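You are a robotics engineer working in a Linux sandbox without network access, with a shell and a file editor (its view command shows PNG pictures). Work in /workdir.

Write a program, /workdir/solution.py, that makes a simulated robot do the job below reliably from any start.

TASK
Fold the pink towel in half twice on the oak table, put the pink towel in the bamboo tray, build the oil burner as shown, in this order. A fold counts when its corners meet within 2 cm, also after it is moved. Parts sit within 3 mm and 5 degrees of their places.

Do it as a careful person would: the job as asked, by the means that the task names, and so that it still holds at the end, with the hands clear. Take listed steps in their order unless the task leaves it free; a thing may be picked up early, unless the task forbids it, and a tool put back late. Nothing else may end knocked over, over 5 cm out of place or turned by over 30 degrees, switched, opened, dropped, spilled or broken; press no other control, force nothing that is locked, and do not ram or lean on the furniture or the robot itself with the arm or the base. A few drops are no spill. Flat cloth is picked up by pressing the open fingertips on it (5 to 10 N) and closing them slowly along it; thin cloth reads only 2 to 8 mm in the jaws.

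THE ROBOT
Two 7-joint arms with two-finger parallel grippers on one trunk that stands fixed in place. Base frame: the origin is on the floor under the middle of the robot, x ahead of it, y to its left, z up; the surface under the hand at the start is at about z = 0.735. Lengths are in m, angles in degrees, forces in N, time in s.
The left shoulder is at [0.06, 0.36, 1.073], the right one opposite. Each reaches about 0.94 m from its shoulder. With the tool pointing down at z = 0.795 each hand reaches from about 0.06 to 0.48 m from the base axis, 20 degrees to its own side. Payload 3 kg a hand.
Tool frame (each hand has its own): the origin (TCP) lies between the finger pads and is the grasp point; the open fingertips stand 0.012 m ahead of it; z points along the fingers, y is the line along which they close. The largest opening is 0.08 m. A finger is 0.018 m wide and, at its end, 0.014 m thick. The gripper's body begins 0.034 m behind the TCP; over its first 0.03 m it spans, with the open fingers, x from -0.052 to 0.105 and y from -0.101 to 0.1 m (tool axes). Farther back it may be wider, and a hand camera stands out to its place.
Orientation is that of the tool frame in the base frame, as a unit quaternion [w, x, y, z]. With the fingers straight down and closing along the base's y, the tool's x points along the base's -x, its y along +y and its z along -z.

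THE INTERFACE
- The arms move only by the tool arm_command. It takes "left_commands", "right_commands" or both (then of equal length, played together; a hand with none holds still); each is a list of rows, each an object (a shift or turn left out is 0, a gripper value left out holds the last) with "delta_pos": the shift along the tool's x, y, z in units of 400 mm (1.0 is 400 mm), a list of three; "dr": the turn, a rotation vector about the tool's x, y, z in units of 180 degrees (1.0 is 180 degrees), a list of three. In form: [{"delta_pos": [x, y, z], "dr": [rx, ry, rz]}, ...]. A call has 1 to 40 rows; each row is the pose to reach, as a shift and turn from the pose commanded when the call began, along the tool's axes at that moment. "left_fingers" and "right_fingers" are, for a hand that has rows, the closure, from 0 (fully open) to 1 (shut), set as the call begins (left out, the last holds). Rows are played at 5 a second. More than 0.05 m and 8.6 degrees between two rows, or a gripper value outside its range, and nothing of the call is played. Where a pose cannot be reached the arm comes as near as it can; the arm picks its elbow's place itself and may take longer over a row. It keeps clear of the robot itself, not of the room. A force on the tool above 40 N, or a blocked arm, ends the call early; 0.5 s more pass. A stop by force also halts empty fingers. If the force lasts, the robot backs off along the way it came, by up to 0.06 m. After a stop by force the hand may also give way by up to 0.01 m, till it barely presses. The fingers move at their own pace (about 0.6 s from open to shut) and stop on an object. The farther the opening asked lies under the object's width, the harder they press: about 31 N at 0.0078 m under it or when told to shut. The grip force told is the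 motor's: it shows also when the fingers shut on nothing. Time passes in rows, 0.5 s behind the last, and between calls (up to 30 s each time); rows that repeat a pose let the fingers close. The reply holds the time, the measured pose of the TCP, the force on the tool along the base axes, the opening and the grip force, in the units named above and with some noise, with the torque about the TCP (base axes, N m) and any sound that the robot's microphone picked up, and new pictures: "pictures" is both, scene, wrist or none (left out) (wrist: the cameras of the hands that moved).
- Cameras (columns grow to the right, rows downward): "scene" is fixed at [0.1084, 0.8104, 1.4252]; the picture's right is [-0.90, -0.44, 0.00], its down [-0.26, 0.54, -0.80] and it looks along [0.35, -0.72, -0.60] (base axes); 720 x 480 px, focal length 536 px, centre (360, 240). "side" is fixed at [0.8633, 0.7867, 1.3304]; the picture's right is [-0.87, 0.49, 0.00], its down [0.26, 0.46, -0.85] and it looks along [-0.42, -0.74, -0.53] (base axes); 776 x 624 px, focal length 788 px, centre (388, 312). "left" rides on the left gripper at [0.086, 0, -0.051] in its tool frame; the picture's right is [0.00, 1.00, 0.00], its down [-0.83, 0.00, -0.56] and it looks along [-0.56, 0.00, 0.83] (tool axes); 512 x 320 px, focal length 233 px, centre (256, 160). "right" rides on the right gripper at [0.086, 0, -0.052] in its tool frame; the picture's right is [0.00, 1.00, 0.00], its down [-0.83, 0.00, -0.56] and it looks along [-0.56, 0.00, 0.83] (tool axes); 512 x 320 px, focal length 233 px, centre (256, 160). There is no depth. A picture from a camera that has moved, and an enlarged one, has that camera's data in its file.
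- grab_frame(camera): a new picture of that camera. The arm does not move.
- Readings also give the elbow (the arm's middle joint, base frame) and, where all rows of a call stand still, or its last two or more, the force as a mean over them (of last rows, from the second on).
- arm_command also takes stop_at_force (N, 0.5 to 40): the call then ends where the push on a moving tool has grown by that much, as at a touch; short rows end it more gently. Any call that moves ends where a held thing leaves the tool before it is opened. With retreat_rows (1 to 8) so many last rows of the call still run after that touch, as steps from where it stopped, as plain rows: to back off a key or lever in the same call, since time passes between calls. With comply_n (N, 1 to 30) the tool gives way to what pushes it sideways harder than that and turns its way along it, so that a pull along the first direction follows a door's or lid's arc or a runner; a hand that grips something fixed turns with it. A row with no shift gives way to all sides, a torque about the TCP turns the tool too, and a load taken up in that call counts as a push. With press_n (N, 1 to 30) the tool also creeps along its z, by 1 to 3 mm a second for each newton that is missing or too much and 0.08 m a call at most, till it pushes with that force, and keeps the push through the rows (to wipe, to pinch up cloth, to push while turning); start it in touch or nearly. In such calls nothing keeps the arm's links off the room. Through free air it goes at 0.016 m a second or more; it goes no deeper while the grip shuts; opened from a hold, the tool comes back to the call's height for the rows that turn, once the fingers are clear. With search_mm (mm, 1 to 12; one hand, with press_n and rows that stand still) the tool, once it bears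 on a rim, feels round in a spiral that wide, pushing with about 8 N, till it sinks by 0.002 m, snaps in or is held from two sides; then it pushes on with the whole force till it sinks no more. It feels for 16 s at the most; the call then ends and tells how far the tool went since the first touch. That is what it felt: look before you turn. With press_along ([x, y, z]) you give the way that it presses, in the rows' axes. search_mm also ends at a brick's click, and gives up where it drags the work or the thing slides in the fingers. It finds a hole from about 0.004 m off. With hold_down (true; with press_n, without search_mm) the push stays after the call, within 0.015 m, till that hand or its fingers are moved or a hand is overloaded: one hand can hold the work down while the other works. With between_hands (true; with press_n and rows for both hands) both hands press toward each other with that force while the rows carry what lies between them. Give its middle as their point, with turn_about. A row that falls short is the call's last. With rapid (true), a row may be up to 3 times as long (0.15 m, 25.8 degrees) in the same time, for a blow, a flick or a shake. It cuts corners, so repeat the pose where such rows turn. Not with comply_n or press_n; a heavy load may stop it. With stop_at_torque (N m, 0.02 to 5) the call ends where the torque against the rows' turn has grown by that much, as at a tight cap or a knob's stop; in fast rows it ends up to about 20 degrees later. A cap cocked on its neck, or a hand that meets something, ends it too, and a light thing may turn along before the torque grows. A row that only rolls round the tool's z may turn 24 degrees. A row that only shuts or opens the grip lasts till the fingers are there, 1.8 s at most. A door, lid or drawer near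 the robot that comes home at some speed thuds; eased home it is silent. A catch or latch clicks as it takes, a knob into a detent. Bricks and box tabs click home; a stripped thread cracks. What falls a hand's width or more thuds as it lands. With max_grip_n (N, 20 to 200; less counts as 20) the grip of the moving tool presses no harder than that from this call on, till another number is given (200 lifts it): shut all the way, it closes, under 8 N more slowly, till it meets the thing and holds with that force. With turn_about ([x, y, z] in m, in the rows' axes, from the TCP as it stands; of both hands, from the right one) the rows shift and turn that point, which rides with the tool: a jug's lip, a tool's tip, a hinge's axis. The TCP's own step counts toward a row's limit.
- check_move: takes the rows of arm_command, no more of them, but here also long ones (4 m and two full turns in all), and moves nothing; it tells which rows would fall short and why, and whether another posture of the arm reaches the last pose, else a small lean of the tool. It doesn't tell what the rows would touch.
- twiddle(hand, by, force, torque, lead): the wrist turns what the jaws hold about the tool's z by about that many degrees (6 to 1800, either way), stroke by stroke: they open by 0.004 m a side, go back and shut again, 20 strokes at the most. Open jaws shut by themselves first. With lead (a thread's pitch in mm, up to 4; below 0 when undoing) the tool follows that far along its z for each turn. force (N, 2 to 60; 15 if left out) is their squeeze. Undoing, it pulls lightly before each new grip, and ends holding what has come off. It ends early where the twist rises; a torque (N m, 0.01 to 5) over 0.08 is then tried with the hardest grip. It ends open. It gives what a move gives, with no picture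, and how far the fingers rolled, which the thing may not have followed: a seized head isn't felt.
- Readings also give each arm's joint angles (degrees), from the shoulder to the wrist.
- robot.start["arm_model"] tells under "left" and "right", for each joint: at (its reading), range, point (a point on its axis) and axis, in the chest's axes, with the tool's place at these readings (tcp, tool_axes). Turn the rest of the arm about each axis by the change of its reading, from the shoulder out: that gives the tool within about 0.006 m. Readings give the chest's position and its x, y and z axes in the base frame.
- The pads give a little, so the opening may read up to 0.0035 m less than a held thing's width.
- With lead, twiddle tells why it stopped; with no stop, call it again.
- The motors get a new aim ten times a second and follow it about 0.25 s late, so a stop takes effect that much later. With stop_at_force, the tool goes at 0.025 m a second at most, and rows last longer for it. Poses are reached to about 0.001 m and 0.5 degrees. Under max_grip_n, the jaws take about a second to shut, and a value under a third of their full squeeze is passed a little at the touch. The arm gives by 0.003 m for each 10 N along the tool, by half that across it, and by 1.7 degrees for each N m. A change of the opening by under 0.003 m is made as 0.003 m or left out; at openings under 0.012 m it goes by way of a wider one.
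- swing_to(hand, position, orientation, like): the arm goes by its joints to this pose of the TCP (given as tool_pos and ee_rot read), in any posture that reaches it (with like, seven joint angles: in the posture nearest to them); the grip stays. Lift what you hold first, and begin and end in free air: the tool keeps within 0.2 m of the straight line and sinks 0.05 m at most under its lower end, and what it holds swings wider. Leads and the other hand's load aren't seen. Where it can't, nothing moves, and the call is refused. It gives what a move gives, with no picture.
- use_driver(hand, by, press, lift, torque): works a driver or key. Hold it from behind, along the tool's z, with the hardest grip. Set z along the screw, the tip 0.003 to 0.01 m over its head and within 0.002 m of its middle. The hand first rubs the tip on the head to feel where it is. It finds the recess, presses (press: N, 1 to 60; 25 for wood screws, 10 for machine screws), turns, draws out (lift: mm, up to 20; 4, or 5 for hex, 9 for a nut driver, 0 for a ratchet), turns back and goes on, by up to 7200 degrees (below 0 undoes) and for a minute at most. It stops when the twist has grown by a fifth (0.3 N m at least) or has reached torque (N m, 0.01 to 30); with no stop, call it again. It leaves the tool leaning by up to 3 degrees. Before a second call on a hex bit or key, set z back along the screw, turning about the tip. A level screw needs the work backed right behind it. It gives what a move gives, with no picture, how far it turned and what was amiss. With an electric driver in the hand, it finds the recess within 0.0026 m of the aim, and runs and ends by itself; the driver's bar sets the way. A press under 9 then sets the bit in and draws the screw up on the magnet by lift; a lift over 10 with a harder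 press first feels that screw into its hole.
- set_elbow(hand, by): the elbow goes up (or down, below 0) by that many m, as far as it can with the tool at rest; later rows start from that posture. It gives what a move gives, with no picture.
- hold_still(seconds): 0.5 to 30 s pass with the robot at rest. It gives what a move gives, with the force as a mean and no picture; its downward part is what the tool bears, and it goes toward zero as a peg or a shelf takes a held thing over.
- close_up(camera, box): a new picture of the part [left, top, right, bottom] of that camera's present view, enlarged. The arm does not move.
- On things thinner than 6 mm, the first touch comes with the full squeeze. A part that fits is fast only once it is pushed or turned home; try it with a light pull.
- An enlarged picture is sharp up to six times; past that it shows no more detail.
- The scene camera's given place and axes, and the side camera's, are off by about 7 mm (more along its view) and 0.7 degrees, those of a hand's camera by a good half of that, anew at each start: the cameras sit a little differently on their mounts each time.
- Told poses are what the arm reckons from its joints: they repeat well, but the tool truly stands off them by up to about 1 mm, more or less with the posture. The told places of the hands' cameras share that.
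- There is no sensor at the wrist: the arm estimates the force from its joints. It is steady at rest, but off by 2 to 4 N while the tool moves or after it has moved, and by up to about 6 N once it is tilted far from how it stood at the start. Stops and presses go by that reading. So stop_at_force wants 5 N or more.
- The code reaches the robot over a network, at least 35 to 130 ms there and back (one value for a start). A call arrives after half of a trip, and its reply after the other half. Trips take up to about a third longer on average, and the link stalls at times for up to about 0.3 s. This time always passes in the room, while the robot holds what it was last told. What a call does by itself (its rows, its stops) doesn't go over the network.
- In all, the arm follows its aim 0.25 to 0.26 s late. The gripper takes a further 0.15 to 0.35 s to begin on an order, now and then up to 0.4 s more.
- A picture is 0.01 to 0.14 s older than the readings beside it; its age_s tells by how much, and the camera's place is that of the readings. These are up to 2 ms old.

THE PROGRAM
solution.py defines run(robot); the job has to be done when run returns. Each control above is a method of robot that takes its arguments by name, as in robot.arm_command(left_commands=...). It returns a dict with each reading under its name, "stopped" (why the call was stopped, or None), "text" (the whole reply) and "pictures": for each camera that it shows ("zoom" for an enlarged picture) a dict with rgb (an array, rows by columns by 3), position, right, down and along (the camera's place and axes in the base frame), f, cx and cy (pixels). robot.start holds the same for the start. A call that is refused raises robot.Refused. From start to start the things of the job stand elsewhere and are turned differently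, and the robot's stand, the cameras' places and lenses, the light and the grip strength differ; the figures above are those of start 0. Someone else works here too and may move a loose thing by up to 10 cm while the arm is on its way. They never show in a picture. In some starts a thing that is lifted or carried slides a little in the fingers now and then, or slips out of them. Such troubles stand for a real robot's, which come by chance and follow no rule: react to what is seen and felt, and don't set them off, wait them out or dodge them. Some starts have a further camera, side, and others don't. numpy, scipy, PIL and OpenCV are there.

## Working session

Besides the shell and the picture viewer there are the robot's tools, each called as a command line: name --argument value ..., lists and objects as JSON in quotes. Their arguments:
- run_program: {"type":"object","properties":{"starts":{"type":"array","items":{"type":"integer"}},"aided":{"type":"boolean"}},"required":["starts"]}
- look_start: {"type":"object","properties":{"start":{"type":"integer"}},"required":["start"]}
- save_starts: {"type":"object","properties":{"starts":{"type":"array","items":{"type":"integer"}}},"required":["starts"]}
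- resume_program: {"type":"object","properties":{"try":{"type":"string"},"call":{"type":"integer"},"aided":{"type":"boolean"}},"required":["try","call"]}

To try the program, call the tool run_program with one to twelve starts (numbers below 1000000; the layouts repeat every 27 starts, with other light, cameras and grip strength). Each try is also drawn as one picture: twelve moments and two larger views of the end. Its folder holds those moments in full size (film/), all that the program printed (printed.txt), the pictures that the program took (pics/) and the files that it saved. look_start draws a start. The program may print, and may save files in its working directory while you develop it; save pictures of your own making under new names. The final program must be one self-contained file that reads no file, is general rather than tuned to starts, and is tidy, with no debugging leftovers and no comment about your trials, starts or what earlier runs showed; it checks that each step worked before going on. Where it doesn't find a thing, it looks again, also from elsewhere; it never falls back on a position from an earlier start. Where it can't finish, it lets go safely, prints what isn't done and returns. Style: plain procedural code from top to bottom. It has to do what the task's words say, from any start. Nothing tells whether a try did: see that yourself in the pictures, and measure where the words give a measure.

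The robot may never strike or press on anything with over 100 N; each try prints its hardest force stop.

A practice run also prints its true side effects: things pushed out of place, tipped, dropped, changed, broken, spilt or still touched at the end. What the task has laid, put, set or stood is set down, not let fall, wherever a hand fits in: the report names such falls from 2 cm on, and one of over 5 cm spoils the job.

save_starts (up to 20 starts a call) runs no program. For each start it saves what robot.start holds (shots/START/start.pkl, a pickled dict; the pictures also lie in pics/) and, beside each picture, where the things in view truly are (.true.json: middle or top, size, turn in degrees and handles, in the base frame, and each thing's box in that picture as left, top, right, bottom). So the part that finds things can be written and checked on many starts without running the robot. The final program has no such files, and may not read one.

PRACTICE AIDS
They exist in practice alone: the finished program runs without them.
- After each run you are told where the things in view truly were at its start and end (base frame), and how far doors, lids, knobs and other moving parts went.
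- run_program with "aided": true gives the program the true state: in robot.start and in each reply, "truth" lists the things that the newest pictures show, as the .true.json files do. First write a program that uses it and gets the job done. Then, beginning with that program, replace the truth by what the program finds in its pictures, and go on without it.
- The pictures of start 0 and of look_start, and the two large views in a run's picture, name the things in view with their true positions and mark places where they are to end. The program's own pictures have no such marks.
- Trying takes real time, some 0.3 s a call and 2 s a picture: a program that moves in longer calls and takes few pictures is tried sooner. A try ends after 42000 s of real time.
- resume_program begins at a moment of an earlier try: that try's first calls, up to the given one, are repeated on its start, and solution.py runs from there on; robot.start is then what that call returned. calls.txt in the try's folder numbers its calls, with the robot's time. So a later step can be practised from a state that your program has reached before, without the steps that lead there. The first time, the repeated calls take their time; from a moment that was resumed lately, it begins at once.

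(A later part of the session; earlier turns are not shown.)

```bash
cd /workdir && cat src/c_see.py && cat src/d_fit.py
```

```text
# ---------------------------------------------------------------- cameras

def project(view, points):
    d = np.asarray(points, float) - view['position']
    depth = np.maximum(d @ view['along'], 1e-3)
    return np.stack([view['cx'] + view['f'] * (d @ view['right']) / depth,
                     view['cy'] + view['f'] * (d @ view['down']) / depth], -1)


def rays(view, pixels):
    pixels = np.asarray(pixels, float)
    return (view['along'] + (pixels[..., :1] - view['cx']) / view['f'] * view['right']
            + (pixels[..., 1:] - view['cy']) / view['f'] * view['down'])


def locate(view, pixels, z):
    """Where the rays through these pixels meet the level z."""
    ray = rays(view, pixels)
    return view['position'] + ray * (z - view['position'][2]) / np.minimum(ray[..., 2:], -1e-3)


def sample(image, pixels):
    """The image's values at pixels (any shape by 2); NaN outside it."""
    flat = np.asarray(pixels, np.float32).reshape(-1, 2) - 0.5
    count = len(flat)
    grid = np.pad(flat, ((0, -count % 512), (0, 0))).reshape(-1, 512, 2)
    values = cv2.remap(image, grid, None, cv2.INTER_LINEAR, borderValue=(np.nan,) * 4)
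    return values.reshape(-1, *image.shape[2:])[:count].reshape(*np.shape(pixels)[:-1], *image.shape[2:])


def finger_mask(view):
    """The pixels that the fingers hide."""
    p, R = view['tool']
    mask = np.zeros(view['rgb'].shape[:2], np.uint8)
    for side in (-1, 1):
        corners = [(x * wide, side * (view['gap'] / 2 + y), z) for z, wide, thick in ((0.013, 0.0105, 0.0155), (-0.04, 0.014, 0.03))
                   for x in (-1, 1) for y in (-0.0015, thick)]
        hull = cv2.convexHull(project(view, p + np.array(corners) @ R.T).round().astype(np.int32))
        cv2.fillConvexPoly(mask, hull, 1)
    return mask > 0


def on_table(points, margin=0.0):
    depth, across = points[..., 0] - world['front'], points[..., 1] - world['middle']
    return (depth > margin) & (depth < 0.68 - margin) & (np.abs(across) < 0.6 - margin)


def pixel_grid(view):
    rows, columns = view['rgb'].shape[:2]
    return np.stack(np.meshgrid(np.arange(columns) + 0.5, np.arange(rows) + 0.5), -1)


# ---------------------------------------------------------------- seeing the towel

def pinkness(view):
    r, g, b = cv2.split(cv2.GaussianBlur(view['rgb'].astype(np.float32), (0, 0), 0.8))
    return (r - g - 1.3 * np.abs(g - b)) / (r + 30)


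def towel_mask(view):
    pink = pinkness(view)
    pink[~on_table(locate(view, pixel_grid(view), TABLE), -0.05)] = -1
    core = ndimage.binary_opening(pink > 0.13, iterations=2)
    loose = ndimage.binary_opening(pink > 0.03)
    labels, count = ndimage.label(loose)
    if not core.any():
        return core
    loose = ndimage.binary_fill_holes(labels == 1 + np.argmax(ndimage.sum(core, labels, range(1, count + 1))))
    level = ndimage.maximum_filter(ndimage.median_filter(pink, 3), 7) / 2 - 0.04
    return loose & (ndimage.binary_erosion(loose, iterations=3) | (pink > level))


def towel_outline(view, z=TABLE + 0.003):
    """The towel's outline, counter-clockwise in steps of 2 mm, or None; also whether all of it is in view."""
    mask = towel_mask(view)
    if mask.sum() < 300:
        return None, False
    hidden = finger_mask(view)
    hidden[[0, -1]] = hidden[:, [0, -1]] = True
    whole = not (ndimage.binary_dilation(mask, iterations=2) & hidden).any()
    fine = cv2.resize(cv2.GaussianBlur(mask.astype(np.float32), (0, 0), 0.7), None, fx=3, fy=3) > 0.45
    contour = max(cv2.findContours(fine.astype(np.uint8), cv2.RETR_EXTERNAL, cv2.CHAIN_APPROX_NONE)[0], key=len)
    points = locate(view, (contour[:, 0] + 0.5) / 3, z)
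    points = ndimage.uniform_filter1d(points, 7, axis=0, mode='wrap')
    if signed_area(points) < 0:
        points = points[::-1]
    run = np.r_[0, np.cumsum(np.linalg.norm(np.diff(points, axis=0), axis=1))]
    steps = np.arange(0, run[-1], 0.002)
    return np.stack([np.interp(steps, run, points[:, k]) for k in range(3)], 1), whole


def signed_area(points):
    x, y = points[:, 0], points[:, 1]
    return float(x @ np.roll(y, -1) - y @ np.roll(x, -1)) / 2


def outline_corners(edge):
    """Convex corners of an outline as (index, how much like a corner of flat cloth it is)."""
    def turn(reach):
        a, b = edge - np.roll(edge, reach, 0), np.roll(edge, -reach, 0) - edge
        return np.degrees(np.arctan2(a[:, 0] * b[:, 1] - a[:, 1] * b[:, 0], (a * b).sum(1)))

    near, far = turn(5), turn(16)
    peaks = np.nonzero((near + far == ndimage.maximum_filter1d(near + far, 31, mode='wrap')) & (far > 40))[0]
    return [(i, min(near[i], far[i], 80) / 80 - max(0, abs(near[i] - far[i]) - 12) / 80 - max(0, far[i] - 110) / 60) for i in peaks]


def hem_pairs(edge):
    """Pairs of corners that may end one hem, the likeliest first, as (score, first index, second index)."""
    corners, pairs = outline_corners(edge), []
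    for i, first in corners:
        for j, second in corners:
            run = np.roll(edge, -i, 0)[:(j - i) % len(edge) + 1]
            length = apart(edge[i], edge[j])
            if 0.15 < length < 0.42:
                bulge = np.abs(np.cross(run - edge[i], unit(edge[j] - edge[i]))[:, 2]).max()
                detour = len(run) * 0.002 / length - 1
                across = abs(edge[i, 1] - edge[j, 1])
                pairs.append((first + second + 2 * length + 4 * across - 12 * bulge - 2 * detour, i, j))
    return sorted(pairs, reverse=True)


# ---------------------------------------------------------------- fitting shapes to edges

def channel(view, weights):
    """A mix of the colours, smoothed a little."""
    return cv2.GaussianBlur(view['rgb'].astype(np.float32) @ np.array(weights, np.float32), (0, 0), 0.6)


def circle(centre, radius, count=40):
    """Points of a level circle and its direction at each; a radius under 0 makes it a hole."""
    out = ring((0, 0, 0), 1, count)
    return centre + abs(radius) * out, np.sign(radius) * np.cross(UP, out)


def line(a, b, count=12):
    return np.linspace(a, b, count), np.tile(unit(np.subtract(b, a)), (count, 1))


def joined(*curves):
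    return tuple(np.concatenate(part) for part in zip(*curves))


def rounded(centre, yaw, length, width, radius):
    """The outline of a level rectangle with round corners."""
    corners, curves = rectangle(centre, yaw, length - 2 * radius, width - 2 * radius), []
    for k in range(4):
        out = np.array([heading(yaw + 90 * k + angle) for angle in np.linspace(0, 90, 2 + int(radius / 0.004))])
        a, b = corners[k], corners[(k + 1) % 4]
        curves += [(a + radius * out, np.cross(UP, out)),
                   line(a + radius * out[-1], b + radius * out[-1], int(apart(a, b) / 0.007))]
    return joined(*curves)


def edge_normals(view, points, along):
    """The pixels of a counter-clockwise outline and the unit vectors that cross it outward."""
    pixels = project(view, points)
    tangent = project(view, points + 1e-4 * along) - pixels
    normal = np.stack([-tangent[:, 1], tangent[:, 0]], 1)
    return pixels, normal / np.linalg.norm(normal, axis=1, keepdims=True)


def find_edges(image, pixels, normal, reach):
    """Along each normal, how far off the steepest fall of the image lies and how steep it is."""
    steps = np.arange(-reach - 1, reach + 1.01, 0.5)
    profile = sample(image, pixels[:, None] + steps[:, None] * normal[:, None])
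    fall = np.nan_to_num(profile[:, :-2] - profile[:, 2:], nan=-1)
    best = 1 + np.argmax((fall * np.exp(-0.5 * (steps[1:-1] / reach) ** 2))[:, 1:-1], 1)
    a, b, c = (fall[np.arange(len(best)), best + k] for k in (-1, 0, 1))
    return steps[1:-1][best] + np.clip(0.25 * (a - c) / np.minimum(a - 2 * b + c, -1e-6), -0.5, 0.5), b


def fit_edges(image, shape, start, reaches, hidden=None, steep=5):
    """Fit shape(parameters) -> (pixels, normals) to where the image falls outward.

    Returns the parameters and the share of the outline that lies on such an edge."""
    parameters = np.array(start, float)
    for reach in reaches:
        pixels, normal = shape(parameters)
        offset, fall = find_edges(image, pixels, normal, reach)
        seen = sample(np.zeros_like(image) if hidden is None else hidden.astype(np.float32), pixels) < 0.5
        weight = np.sqrt(np.clip(fall / steep / 2, 0, 1)) * seen
        target = pixels + offset[:, None] * normal
        parameters = optimize.least_squares(lambda x: weight * ((shape(x)[0] - target) * normal).sum(1), parameters,
                                            loss='cauchy', f_scale=reach / 4, x_scale='jac').x
    miss = np.abs(((shape(parameters)[0] - target) * normal).sum(1))
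    return parameters, float((seen & (fall > steep) & (miss < reach / 2)).sum() / max(seen.sum(), len(seen) / 2))


def base_edges(centre, yaw):
    return joined(rounded(centre, yaw, 0.17, 0.0796, 0.0375), circle(centre, -0.0297),
                  *(circle(centre + side * 0.06 * heading(yaw), -0.0132, 24) for side in (-1, 1)))


def pad_edges(opening):
    """The outlines of the two dark finger pads in the tool frame."""
    edges = np.array([[(9, 1, 9.4), (9, 6, 9.4)], [(9, 9.2, 7.4), (9, 8.6, -4.1)], [(7, 8.6, -5.1), (-7, 8.6, -5.1)],
                      [(-9, 6, -5.1), (-9, 1, -5.1)], [(0, -3.7, 0.5), (2, -3.7, 3)]]) / 1000 + (0, opening / 2, 0)
    return joined(*(line(b, a, 8) for a, b in edges), *(line(a, b, 8) for a, b in edges * (1, -1, 1)))


def mounted(picture, tool, mount):
    """The picture of a hand's camera, placed by the tool's pose and the camera's mount (x, y, z, roll)."""
    p, R = tool
    along = unit([-0.5623, 0, 0.8269])
    right = Rotation.from_rotvec(along * mount[3]).apply([0, 1, 0])
    return dict(picture, tool=tool, position=p + R @ mount[:3], along=R @ along, right=R @ right, down=R @ np.cross(along, right))


def fit_mount(picture, opening):
    """Where the camera sits on its hand, from the place of the finger pads in its picture."""
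    image, edges, tool = -channel(picture, (0.33, 0.33, 0.33)), pad_edges(opening), (np.zeros(3), np.eye(3))
    view = mounted(picture, tool, np.r_[CAMERA, 0])
    normal = edge_normals(view, *edges)[1]
    shifts = np.stack(np.meshgrid(*[np.arange(-0.015, 0.0151, 0.001)] * 3), -1).reshape(-1, 1, 3)
    pixels = project(view, edges[0] - shifts)
    fall = np.nan_to_num(sample(image, pixels - 1.5 * normal) - sample(image, pixels + 1.5 * normal))
    start = np.r_[CAMERA + shifts[np.argmax((fall / np.hypot(fall, 30)).sum(1)), 0], 0]
    return fit_edges(image, lambda mount: edge_normals(mounted(picture, tool, mount), *edges), start, (3, 2, 2))


# ---------------------------------------------------------------- searching the table

def table_map(z):
    x, y = np.meshgrid(np.arange(0.1, 1.2, CELL), np.arange(-0.8, 0.8, CELL), indexing='ij')
    return np.stack([x, y, np.full_like(x, z)], -1)


def hidden_mask(view):
    """The pixels that show the fingers or the leaflet."""
    mask = finger_mask(view).astype(np.uint8)
    if 'leaflet' in world:
        sheet = leaflet_points(0.01)
        sheet = sheet[(sheet - view['position']) @ view['along'] > 0.02]
        if len(sheet):
            cv2.fillConvexPoly(mask, cv2.convexHull(project(view, sheet).round().astype(np.int32)), 1)
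    return mask > 0


def from_above(views, weights, z):
    """A colour mix of each view as a map of the level z; NaN where the view shows nothing of it."""
    grid = table_map(z)
    return np.array([sample(np.where(hidden_mask(view), np.nan, channel(view, weights)), project(view, grid)) for view in views])


def seen_mean(maps):
    return np.nansum(maps, 0) / np.maximum(np.isfinite(maps).sum(0), 1)


def match(maps, shape, yaws=(0,)):
    """For each place on the map, how well the maps fall across the outline shape(yaw), and the best yaw."""
    slopes = np.array([np.gradient(cv2.GaussianBlur(level, (5, 5), 0.9)) for level in maps])
    slopes = seen_mean(slopes / np.sqrt((slopes ** 2).sum(1, keepdims=True) + 3 ** 2)).astype(np.float32)
    scores = []
    for yaw in yaws:
        points, along = shape(yaw)
        cells = np.round(points[:, :2] / CELL).astype(int)
        half = np.abs(cells).max(0)
        kernel = np.zeros((*(2 * half + 1), 2), np.float32)
        np.add.at(kernel, tuple((cells + half).T), np.cross(UP, along)[:, :2] / len(points))
        scores.append(sum(cv2.filter2D(slopes[k], -1, kernel[..., k], borderType=cv2.BORDER_CONSTANT) for k in (0, 1)))
    return np.max(scores, 0), np.array(yaws, float)[np.argmax(scores, 0)]


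def find_shape(views, weights, z, shape, yaws=(0,)):
    """The place, yaw and score of the best match of a level outline."""
    score, yaw = match(from_above(views, weights, z), shape, yaws)
    grid = table_map(z)
    if 'front' in world:
        score[~on_table(grid)] = -1
    best = np.unravel_index(np.argmax(score), score.shape)
    return grid[best], yaw[best], score[best]


def table_edges(yaw):
    """The table's front edge and the near halves of its sides, round the middle of the front edge."""
    a, b, c, d = np.array([(0.4, 0.61, 0), (-0.01, 0.61, 0), (-0.01, -0.61, 0), (0.4, -0.61, 0)])
    return joined(line(a, b, 40), line(b, c, 80), line(c, d, 40))


def bamboo_edges(yaw):
    inner, along = rounded(ORIGIN, yaw, 0.268, 0.214, 0.01)
    return joined(rounded(ORIGIN, yaw, 0.284, 0.23, 0.015), (inner, -along))
```

```bash
cd /workdir && for f in dev/mk.sh dev/x.sh dev/devlib.py dev/aid.py dev/kit.py dev/k1.py dev/b1.py; do echo "=== $f"; cat $f; done
```

```text
=== dev/mk.sh
#!/bin/bash
cd /workdir; cat src/a_head.py dev/devlib.py "$@" > solution.py; python3 -c "import ast;ast.parse(open('/workdir/solution.py').read())"
=== dev/x.sh
#!/bin/bash
cd /workdir; dev/mk.sh src/b_motion.py src/c_see.py dev/layouts.py dev/aid.py dev/kit.py "$@"
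=== dev/devlib.py
import builtins, pickle, time
_LOG=open('log.txt','w')
def print(*a,**k): builtins.print(*a,**k,file=_LOG,flush=True)
def mm(v): return ','.join(f'{x*1000:.0f}' for x in v)
def mm1(v): return ','.join(f'{x*1000:.1f}' for x in v)
def extra(r): return ' '.join(l for l in r['text'].split('\n') if not l.startswith(('left_','right_','chest','t:','left joints','right joints')))
def log_reply(r,options={}):
    e=extra(r).replace('; the commanded pose is now the measured one','').replace(' (the readings are from after the stop)','')
    if e and not ('stop_at_force' in options and 'limit' not in e and 'left the tool' not in e and 'reach' not in e): print(f"  [{r['t']}] {e[:330]}")
def truth(name=None):
    t=state['now'].get('truth') or []
    return [x for x in t if name in (None,x['name'])]
KIND={'unlit tealight':'tealight','burner chimney':'chimney','oil dish':'dish','geranium oil bottle':'bottle'}
=== dev/aid.py
PICS=[]
def keep(name,view,r):
    PICS.append((name,{k:v for k,v in view.items()},r.get('truth'),{k:v for k,v in state['now'].items() if k not in('pictures','truth','text','arm_model')},dict(state.get('lay',{}))))
def dump():
    for n,v,*_ in PICS:
        if 'rgb' in v: v['png']=cv2.imencode('.png',v.pop('rgb'))[1].tobytes()
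    pickle.dump(PICS,open('pics.pkl','wb'))
def grab(h,name=''):
    r=call('grab_frame',camera=h); v=r['pictures'][h]; v['hand']=h; v['tool']=pose(h); v['gap']=gap(h); v.update({k:np.array(v[k],float) for k in('position','right','down','along')}); keep(name,v,r); state['truth']=r.get('truth') or []; return v
def zoom(h,box,name=''):
    r=call('close_up',camera=h,box=[int(b) for b in box]); v=r['pictures']['zoom']; v['hand']=h; v['tool']=pose(h); v['gap']=gap(h); v.update({k:np.array(v[k],float) for k in('position','right','down','along')}); keep(name,v,r); state['truth']=r.get('truth') or []; return v
def truth(name=None): return [x for x in state.get('truth',[]) if name in (None,x['name'])]
def aided_world(robot):
    state['robot']=robot; state['now']=robot.start
    T=robot.start['truth']; best=None
    for s,L in LAYOUTS.items():
        d=sum(min([apart(t.get('centre',t.get('top')),u.get('centre',u.get('top'))) for u in L if u['name']==t['name']] or [0]) for t in T)
        if best is None or d<best[0]: best=(d,s)
    L=LAYOUTS[best[1]]; state['lay']={'n':best[1]}; g=lambda n:[t for t in L if t['name']==n]
    b=g('bamboo tray')[0]; b=np.array(b.get('top') or b['centre'])
    world.update(bamboo=b,front=b[0]-.2,middle=b[1]+.345)
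    t=g('burner parts tray')[0]; world['tray']=(np.array(t['centre']),t['yaw']+90)
    t=g('burner base')[0]; world['base']=(at(t['centre'],.753),t['yaw'])
    if g('oil burner leaflet'):
        t=g('oil burner leaflet')[0]; r=rectangle(at(t['centre'],TABLE),t['yaw'],.42,.193); r=r[np.argsort(r[:,0])[:2]]; world['leaflet']=r[np.argsort(r[:,1])]
    world['parts']=[{'kind':KIND[t['name']],'foot':at(t['centre'],t['foot_top_z'][0])} for t in L if t['name'] in KIND]
    print('layout',best[1],'front',round(world['front'],3),'middle',round(world['middle'],3))
def true_part(part):
    c=[t for t in truth() if KIND.get(t['name'])==part['kind']]
    return min(c,key=lambda t:apart(t['centre'],part['foot'])) if c else None
def tp(t): return 'none' if t is None else f"{mm(t['centre'])} tilt {t['tilt']} foot {t['foot_top_z'][0]}"
=== dev/kit.py
def begin(robot,n):
    state['robot']=robot; call('hold_still',seconds=.5)
    L=LAYOUTS[n]; state['lay']={'n':n}; g=lambda n:[t for t in L if t['name']==n]
    b=g('bamboo tray')[0]; b=np.array(b.get('top') or b['centre'])
    world.update(bamboo=b,front=b[0]-.2,middle=b[1]+.345)
def look(h,target,dist,name,yaw=0):
    for pitch in (21,30,10,0,40,-10,-20):
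        R=down(yaw,pitch); p=target-dist*R@unit([-.365,0,.931])-R@[.086,0,-.051]
        if strain(h,p,R)==0 and clearance(p,R,.08,obstacles())>.02: break
    travel({h:(p,R)},.88,{h:.08},rest=1); return grab(h,name)
def tow(tag,h=None):
    if h: grab(h,tag)
    t=truth('pink towel')
    if not t: print(tag,'no towel'); return None
    t=t[0]; c=np.array(t['own_corners']); state['quad']=np.array(t['corners']); state['mid']=np.array(t['centre'])
    print(tag,' '.join(mm(p) for p in c),'open',t['lies_open'],'top',t['top_z']); return c
def rel(tag,h=None,ref=2):
    if h: grab(h,tag)
    t=truth('pink towel')
    if not t: print(tag,'no towel'); return None
    t=t[0]; c=np.array(t['own_corners']); state['quad']=np.array(t['corners']); state['mid']=np.array(t['centre'])
    print(f'{tag}: spread',mm([max(apart(p,q) for p in c for q in c)]),'ref',mm(c[ref]),'|',' '.join(mm(p-c[ref]) for p in c),'open',t['lies_open'],'top',t['top_z']); return c
def facing(h,n,pref):
    return pref+(bearing(n)+90-pref+90)%180-90
def run(robot):
    try: job(robot)
    finally: dump()
def pinch(spec,opening=.04,lean=5,out=.005,z=.74,force=6,n=3):
    g={h:(at(p-(opening/2-out)*nn,z+.011),leaned(R,nn,lean)) for h,(p,nn,R) in spec.items()}
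    travel({h:(p+UP*.028,R) for h,(p,R) in g.items()},.86,{h:opening for h in g})
    move({h:(p+UP*.004,R) for h,(p,R) in g.items()},step=.005,stop_at_force=8)
    stay(g,3,press_n=force)
    d=(opening-2*(z-.735))/(n+1) if z>.741 else .01
    for k in range(1,n+1):
        play({h:[(pose(h)[0]-spec[h][1]*d/2*s,pose(h)[1]) for s in (.5,1)] for h in g},{h:opening-k*d for h in g},press_n=force)
    stay(g,1,{h:0 for h in g},press_n=force)
    print('pinched',' | '.join(mm(pose(h)[0])+' gap '+mm1([gap(h)]) for h in g))
def ridge(h,p,R,opening=.08,force=9):
    travel({h:(at(p,.80),R)},.86,{h:opening}); move({h:(at(p,.768),R)},step=.005,stop_at_force=8); stay([h],4,press_n=force); z=pose(h)[0][2]
    for g in np.arange(opening-.012,.025,-.012): stay([h],1,{h:g},press_n=force)
    stay([h],1,{h:0},press_n=force); print('ridge',mm([z]),mm(pose(h)[0]),'gap',mm1([gap(h)]))
=== dev/k1.py
def best_pose(hand,p,pitch,opening,points,prefer):
    best=None
    for yaw in SIDE[hand]*np.arange(-220,101,10):
        R=down(yaw,pitch)
        if max(strain(hand,p+UP*d,R) for d in (0,.06,.12))>0.005: continue
        c=min(clearance(p+UP*d,R,opening,points) for d in (0,.03))
        score=min(c,.015)-abs(yaw-prefer)*2e-5-abs(pitch)*1e-4
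        if best is None or score>best[0]: best=(score,R,c,yaw)
    return best
def hold_height(part,foot): s=PARTS[part['kind']]; return foot+UP*(s['height']-s['depth'])
def clear_away(y0):
    h='left'; f,m=world['front'],world['middle']
    for part in sorted(world['parts'],key=lambda p:-p['foot'][1]):
        s=PARTS[part['kind']]; lim=y0+.394+s['radius']+(.115 if s['height']>.03 else .04)
        if part['foot'][1]>lim: continue
        pts=obstacles(part); op=min(.08,2*s['held']+.024)
        spots=[np.array([f+x,m+y,TABLE]) for x in np.arange(.1,.5,.02) for y in np.arange(.3,.56,.02)]
        tr=rectangle(*world['tray'],.27,.22)[:,:2].astype(np.float32)
        def ok(p):
            d=cv2.pointPolygonTest(tr,(float(p[0]),float(p[1])),True)
            if d>0: p[2]=.739
            return p[1]>lim+.01 and abs(d)>s['radius']+.012 and strain(h,p+UP*.1,down(-40))==0 and np.linalg.norm((pts-p)[pts[:,2]<.82,:2],axis=1).min()>s['radius']+.01 and all(apart(p,o['foot'])>.09 for o in world['parts'] if o is not part) and apart(p,world['base'][0])>.13
        spots=sorted([p for p in spots if ok(p)],key=lambda p:apart(p,part['foot']))
        best=None
        for spot in spots[:3]:
          for pitch in (0,10,20,30,40):
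            a=best_pose(h,hold_height(part,part['foot']),pitch,op,pts,-40); b=best_pose(h,hold_height(part,spot),pitch,op,pts,-40)
            if a and b and (best is None or a[0]+b[0]>best[0]+.001): best=(a[0]+b[0],a,b,spot)
        if not best: print('no plan',part); continue
        _,a,b,spot=best
        for n in range(3):
            p=hold_height(part,part['foot']); travel({h:(p+UP*.06,a[1])},.90,{h:op},rest=1); grab(h,'pre '+part['kind']); t=true_part(part)
            if t is None or apart(t['centre'],part['foot'])<.003: break
            part['foot']=at(t['centre'],t['foot_top_z'][0])
        move({h:(p,a[1])},step=.02,rest=1); stay([h],1,{h:0},max_grip_n=20); q=hold_height(part,spot)
        if travel({h:(q+UP*.012,b[1])},.885): move({h:(q,b[1])},step=.002,stop_at_force=5)
        else: print('LOST',part['kind'])
        stay([h],1,{h:op},max_grip_n=200); move({h:(at(pose(h)[0],.9),pose(h)[1])}); part['foot']=spot; print('moved',part['kind'],end='; ')
def look(h,target,dist,name,yaw=0):
    for pitch in (21,30,10,0,40,-10,-20):
        R=down(yaw,pitch); p=target-dist*R@unit([-.365,0,.931])-R@[.086,0,-.051]
        if strain(h,p,R)==0 and clearance(p,R,.08,obstacles())>.02: break
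    travel({h:(p,R)},.88,{h:.08},rest=1); return grab(h,name)
def tow(tag,h=None):
    if h: grab(h,tag)
    t=truth('pink towel')
    if not t: print(tag,'no towel'); return None
    t=t[0]; c=np.array(t['own_corners']); print(tag,' '.join(mm(p) for p in c),'open',t['lies_open'],'top',t['top_z']); return c
def facing(h,n,pref):
    return pref+(bearing(n)+90-pref+90)%180-90
def pinch(spec,opening=.04,lean=5,out=.005,z=.74,force=6,n=3):
    # hand -> (edge point, outward normal, R)
    g={h:(at(p-(opening/2-out)*nn,z+.011),leaned(R,nn,lean)) for h,(p,nn,R) in spec.items()}
    travel({h:(p+UP*.028,R) for h,(p,R) in g.items()},.86,{h:opening for h in g})
    move({h:(p+UP*.004,R) for h,(p,R) in g.items()},step=.005,stop_at_force=8)
    stay(g,3,press_n=force)
    for h in g: grab(h,'pressed')
    d=(opening-2*(z-.735))/(n+1) if z>.741 else .01
    for k in range(1,n+1):
        play({h:[(pose(h)[0]-spec[h][1]*d/2*s,pose(h)[1]) for s in (.5,1)] for h in g},{h:opening-k*d for h in g},press_n=force)
    stay(g,1,{h:0 for h in g},press_n=force)
    for h in g: grab(h,'pinched')
    print('pinched',' | '.join(mm(pose(h)[0])+' gap '+mm1([gap(h)]) for h in g))
def first_grasp(e,i,j):
    spec={}; pts=obstacles(); ends=sorted((i,j),key=lambda k:-e[k,1])
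    for h,k in zip(HANDS,ends):
        best=None
        for d in (1,-1):
          for s in (9,13,17):
            q=e[(k+d*s)%len(e)]; t=unit(e[(k+d*(s+6))%len(e)]-e[(k+d*(s-6))%len(e)])*d; n=np.array([t[1],-t[0],0])
            hem=(d==1)==(k==i)
            for pref in (-45*SIDE[h],-135*SIDE[h],45*SIDE[h]):
              for pitch in (0,-10,10):
                R=down(facing(h,n,pref),pitch); p=at(q-.015*n,.751); RL=leaned(R,n,5)
                turn=90-bearing(e[ends[0]]-e[ends[1]])
                if strain(h,p+UP*.05,RL)>0 or not -170<SIDE[h]*(yaw_of(h,R)+turn)<30: continue
                c=clearance(p,RL,.04,pts); sc=min(c,.02)+.004*hem-s*2e-4-abs(pitch)*2e-4-abs(SIDE[h]*(yaw_of(h,R)+turn)+70)*2e-5
                if best is None or sc>best[0]: best=(sc,(q,n,R),c,hem,s,pitch)
        spec[h]=best[1]; print(h,'clear',mm([best[2]]),'hem',best[3],'s',best[4],'pitch',best[5],'yaw',round(yaw_of(h,best[1][2])))
    return spec
def run(robot):
    try: job(robot)
    finally: dump()
def job(robot):
    aided_world(robot); n=state['lay']['n']; f,m,b=world['front'],world['middle'],world['bamboo']; yb=b[1]+.115
    tr=outline(rectangle(*world['tray'],.27,.22),50); y0=yb+.04; yc=y0+.197
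    xe=max(f+.025,.06+np.sqrt(max(0,.315**2-(y0+.02+.36)**2))-.01); print('xe',mm([xe-f]),'overlap',mm([y0+.394-tr[tr[:,0]<xe+.146,1].min(initial=9)]))
    park('right'); clear_away(y0); park('left')
    c=np.array([t for t in LAYOUTS[n] if t['name']=='pink towel'][0]['centre'])
    for k in range(2):
        v=look('right',at(c,TABLE),.36,'heap'); e,whole=towel_outline(v)
        if apart(e.mean(0),c)<.04: break
        c=e.mean(0)
    tow('heap'); _,i,j=hem_pairs(e)[0]; spec=first_grasp(e,i,j)
    pinch(spec,out=.003)
    P={h:pose(h) for h in HANDS}; turn=90-bearing(P['left'][0]-P['right'][0]); w=apart(P['left'][0],P['right'][0])/2
    RR={h:down(yaw_of(h,P[h][1])+turn) for h in HANDS}
    def both(x,w,z): return {h:(np.array([x,yc+SIDE[h]*w,z]),RR[h]) for h in HANDS}
    move({h:(at(P[h][0]-[.01,0,0],.81),P[h][1]) for h in HANDS},both(xe+.1,max(w,.125),1.07),step=.035)
    move(both(xe+.1,.2,1.07),step=.005,stop_at_force=6); w=apart(pose('left')[0],pose('right')[0])/2-.004; print('taut',mm([2*w]),mm1([gap('left'),gap('right')])); tow('hang0','right')
    move(both(xe-.04,w,1.07),both(xe-.01,w,1.03),both(xe+.19,w,.85),both(xe+.2,w,.81),both(xe+.17,w,.775),step=.03)
    stay(HANDS,1,{h:.05 for h in HANDS}); move(both(xe+.17,w,.87)); park('left')
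    look('right',np.array([xe+.1,yc,TABLE]),.38,'laid'); c=tow('laid')
    near=np.argsort(c[:,0])[:2]; l,r=near[np.argsort(-c[near,1])]; far={0:3,1:2,2:1,3:0}
    if abs(apart(c[l],c[r])-.392)>.012: print('NOT CLEAN'); return
    e=unit(at(c[l]-c[r],0)); nn=np.array([-e[1],e[0],0])
    pinch({'left':(c[l]-.02*e,nn,down(facing('left',nn,-90))),'right':(c[r]+.02*e,nn,down(facing('right',nn,90)))})
    if min(gap(h) for h in HANDS)<.001: print('MISSED'); return
    P={h:pose(h) for h in HANDS}; w=apart(P['left'][0],P['right'][0])/2; RR={'left':down(-90),'right':down(90)}
    move({h:(at(P[h][0],.79),P[h][1]) for h in HANDS},both(xe+.1,w,.95),both(xe+.1,w,1.06),both(xe-.045,w,1.05),step=.035,rest=3); tow('hang','right')
    move(both(xe-.01,w,1.015),both(xe+.156,w,.875),step=.025); grab('left','half'); c=tow('half','right')
    A,B=c[far[l]],c[far[r]]; e=unit(at(A-B,0)); nn=np.array([-e[1],e[0],0]); RR={h:down(facing(h,nn,-90*SIDE[h])) for h in HANDS}
    def near_edge(s,z): return {h:(at((A+B)/2+SIDE[h]*w*e-nn*s,z),RR[h]) for h in HANDS}
    z=(.764,.774)[n%2]
    move(near_edge(.13,.862),near_edge(.08,.815),near_edge(.036,z),step=.02); grab('left','down'); tow(f'down {z}','right')
    move(near_edge(.028,z+.002),near_edge(.015,z+.006),near_edge(.015,.84),step=.008,openings={h:.06 for h in HANDS}); park('left')
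    look('right',np.array([xe+.07,yc,TABLE]),.3,'fold1'); c=tow('fold1'); print('  F1',mm1((c[l]-c[far[l]])[:2]),mm1((c[r]-c[far[r]])[:2]))
    A=(c[l]+c[far[l]])/2; B=(c[r]+c[far[r]])/2; e=unit(at(A-B,0)); nn=np.array([-e[1],e[0],0]); D=(.025,.05,.073)[n%3]; R0=down(facing('right',e,0))
    pinch({'right':(A-D*nn,e,R0)},opening=.044,lean=8,out=.007,z=.742); c=tow(f'held D={D}'); B=(c[r]+c[far[r]])/2; G=pose('right')[0]
    def to_end(s,z): return {'right':(at(B-D*nn+e*s,z),R0)}
    move({'right':(at(G-.005*e,.785),R0)},to_end(.30,.86),to_end(.19,.915),step=.025); tow('top','right')
    move(to_end(.11,.85),to_end(.045,.782),step=.02); tow('down2','right')
    move(to_end(.035,.78),to_end(.015,.778),to_end(-.03,.782),to_end(-.04,.84),step=.015,openings={'right':.04})
    look('right',np.array([xe+.07,y0+.1,TABLE]),.25,'fold2'); c=tow('fold2'); order=[far[r],r,l,far[l]]
    spread=lambda c:mm([max(apart(p,q) for p in c for q in c)])+' : '+' '.join(mm((c[k]-c[order[0]])[:2]) for k in order[1:])
    print('  F2',spread(c)); A=c.mean(0)
    if (n//2)%2==0:
        out=-e; p=A-.06*nn; R0=down(facing('right',e,0)); R1=down(-90); lay=np.array([-1.,0,0]); L=.197; side=np.array([0,-.013,0])
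    else:
        out=nn; p=A+.075*e; R0=down(facing('right',nn,90)); R1=down(0); lay=np.array([0,1.,0]); L=.146; side=np.array([-.023,0,0])
    pinch({'right':(p,out,R0)},opening=.066,lean=11,out=.01,z=.746); c=tow(f'held4 L={L}'); print('  H4',spread(c)); G=pose('right')[0]; top=.745+L
    move({'right':(at(G-.01*out,.8),R0)},{'right':(at(G-(L-.08)*out,top-.02),R0)},{'right':(at(G-(L-.06)*out,top+.02),R0)},step=.02); c=tow('lifted','right')
    def in_tray(s,z): return {'right':(at(b+side+lay*(s-L/2),z),R1)}
    move(in_tray(-.01,top+.02),step=.03,rest=2); tow('over','right')
    move(in_tray(.01,top-.025),in_tray(L-.055,.778),step=.015); tow('in','right')
    move(in_tray(L-.05,.78),in_tray(L-.04,.79),in_tray(L-.04,.85),step=.008,openings={'right':.07})
    look('right',b,.3,'end'); c=tow('end'); print('  END',spread(c),'rel',mm(c.mean(0)-b),'centre',mm(truth('pink towel')[0]['centre']-b))
=== dev/b1.py
def best_pose(hand,p,pitch,opening,points,prefer):
    best=None
    for yaw in SIDE[hand]*np.arange(-220,101,10):
        R=down(yaw,pitch)
        if max(strain(hand,p+UP*d,R) for d in (0,.06,.12))>0.005: continue
        c=min(clearance(p+UP*d,R,opening,points) for d in (0,.03))
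        score=min(c,.015)-abs(yaw-prefer)*2e-5-abs(pitch)*1e-4
        if best is None or score>best[0]: best=(score,R,c,yaw)
    return best
def hold_height(part,foot): s=PARTS[part['kind']]; return foot+UP*(s['height']-s['depth'])
def shift(part,seat,off,mode):
    s=PARTS[part['kind']]; op=min(.08,2*s['held']+.024); pts=obstacles(part); h='left'; best=None
    for pitch in (0,-10,10,20,30):
        a=best_pose(h,hold_height(part,part['foot']),pitch,op,pts,-40); b=best_pose(h,hold_height(part,seat),pitch,2*s['held']+.012,pts,-40)
        if a and b and (best is None or a[0]+b[0]>best[0]): best=(a[0]+b[0],a,b,pitch)
    if not best: print('no plan',part); return
    _,a,b,pitch=best; k=part['kind']
    print(k,'pitch',pitch,'yaws',a[3],b[3],'clear',mm([a[2],b[2]]))
    for n in range(3):
        p=hold_height(part,part['foot'])
        travel({h:(p+UP*.06,a[1])},.92,{h:op},rest=1); grab(h,'pre '+k); t=true_part(part)
        if t is None or apart(t['centre'],part['foot'])<.003: break
        print(' MOVED',tp(t)); part['foot']=at(t['centre'],t['foot_top_z'][0])
    if t and t['tilt']>10: print(' lies'); return
    move({h:(p+UP*.015,a[1])},{h:(p,a[1])},step=.015,rest=1); grab(h,'at '+k)
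    stay([h],1,{h:0},max_grip_n=20); g=gap(h)
    ok=move({h:(p+UP*.03,a[1])},step=.015); grab(h,'held '+k)
    print('  gap',mm1([g,gap(h)]),'force',state['now'][h+'_grip_force'],'rel',mm(np.array(true_part(part)['centre'])-pose(h)[0]),true_part(part)['tilt'])
    q=hold_height(part,seat)+off
    ok=ok and travel({h:(q+UP*.03,b[1])},.90,rest=1); grab(h,'over '+k); part['foot']=at(pose(h)[0],seat[2]); t=true_part(part)
    if not ok or gap(h)<g-.004:
        call('hold_still',seconds=2); travel({h:(at(pose(h)[0],1.0),down(0,25))},.95,{h:.08}); grab(h,'lost '+k); print('  LOST',[tp(t) for t in truth() if KIND.get(t['name'])==k]); world['parts']=[x for x in world['parts'] if x is not part]; return
    print('  over: rel',mm(np.array(t['centre'])-pose(h)[0]),t['tilt'],'gap',mm1([gap(h)]))
    move({h:(q+UP*.012,b[1])},step=.01)
    t0=state['now']['t']
    if mode==0:
        move({h:(q-UP*.002,b[1])},step=.0015,stop_at_force=5); print('  guarded dz',mm1(pose(h)[0]-q),'Fz',state['now'][h+'_contact_force'][2])
    stay([h],3,press_n=6,search_mm=5,press_along=(b[1].T@-UP).tolist()); print('  search dz',mm1(pose(h)[0]-q),'Fz',state['now'][h+'_contact_force'][2],'dt',round(state['now']['t']-t0,1))
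    stay([h],1,{h:2*s['held']+.012}); 
    move({h:(pose(h)[0]+UP*.06,b[1])},step=.02,rest=1); grab(h,'after '+k); t=true_part(part); B=truth('burner base')
    print('  =>',tp(t),'off',mm(np.array(t['centre'])-seat)[:-3],'base',mm(B[0]['centre']) if B else None,B[0]['yaw'] if B else None)
    if B: world['base']=(at(B[0]['centre'],.753),B[0]['yaw'])
    part['foot']=at(t['centre'],t['foot_top_z'][0])
def run(robot):
    aided_world(robot); n=state['lay']['n']; rng=np.random.default_rng(n)
    for x in (.5,.62):
        travel({'left':(np.array([x,.3,1.12]),down(0,30)),'right':(np.array([x,-.3,1.12]),down(0,30))},1.05,rest=2); grab('left','survey'); grab('right','survey')
    park('right'); f,m=world['front'],world['middle']
    for x,y in ((.2,.42),(.32,.42),(.32,.15),(.2,.15)):
        travel({'left':(np.array([min(f+x,.64),m+y,1.04]),down(0,30))},1.04,rest=2); grab('left','parts')
    seats=[('tealight',0,.749),('chimney',0,.748),('dish',0,.811),('bottle',.06,.745),('bottle',-.06,.745)]; done=[]
    for k,d,z in seats:
        part=[p for p in world['parts'] if p['kind']==k and not any(p is x for x in done)]
        if not part: continue
        part=part[0]; done.append(part)
        c,yaw=world['base']; off=heading(rng.uniform(0,360))*(n%3)*.001
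        print('offset',mm1(off[:2]),end=' ')
        shift(part,at(c+heading(yaw)*d,z),off,n%2)
    c,yaw=world['base']; travel({'left':(at(c,.95),down(0,20))},.95,{'left':.08},rest=2); grab('left','end'); park('left'); dump()
```

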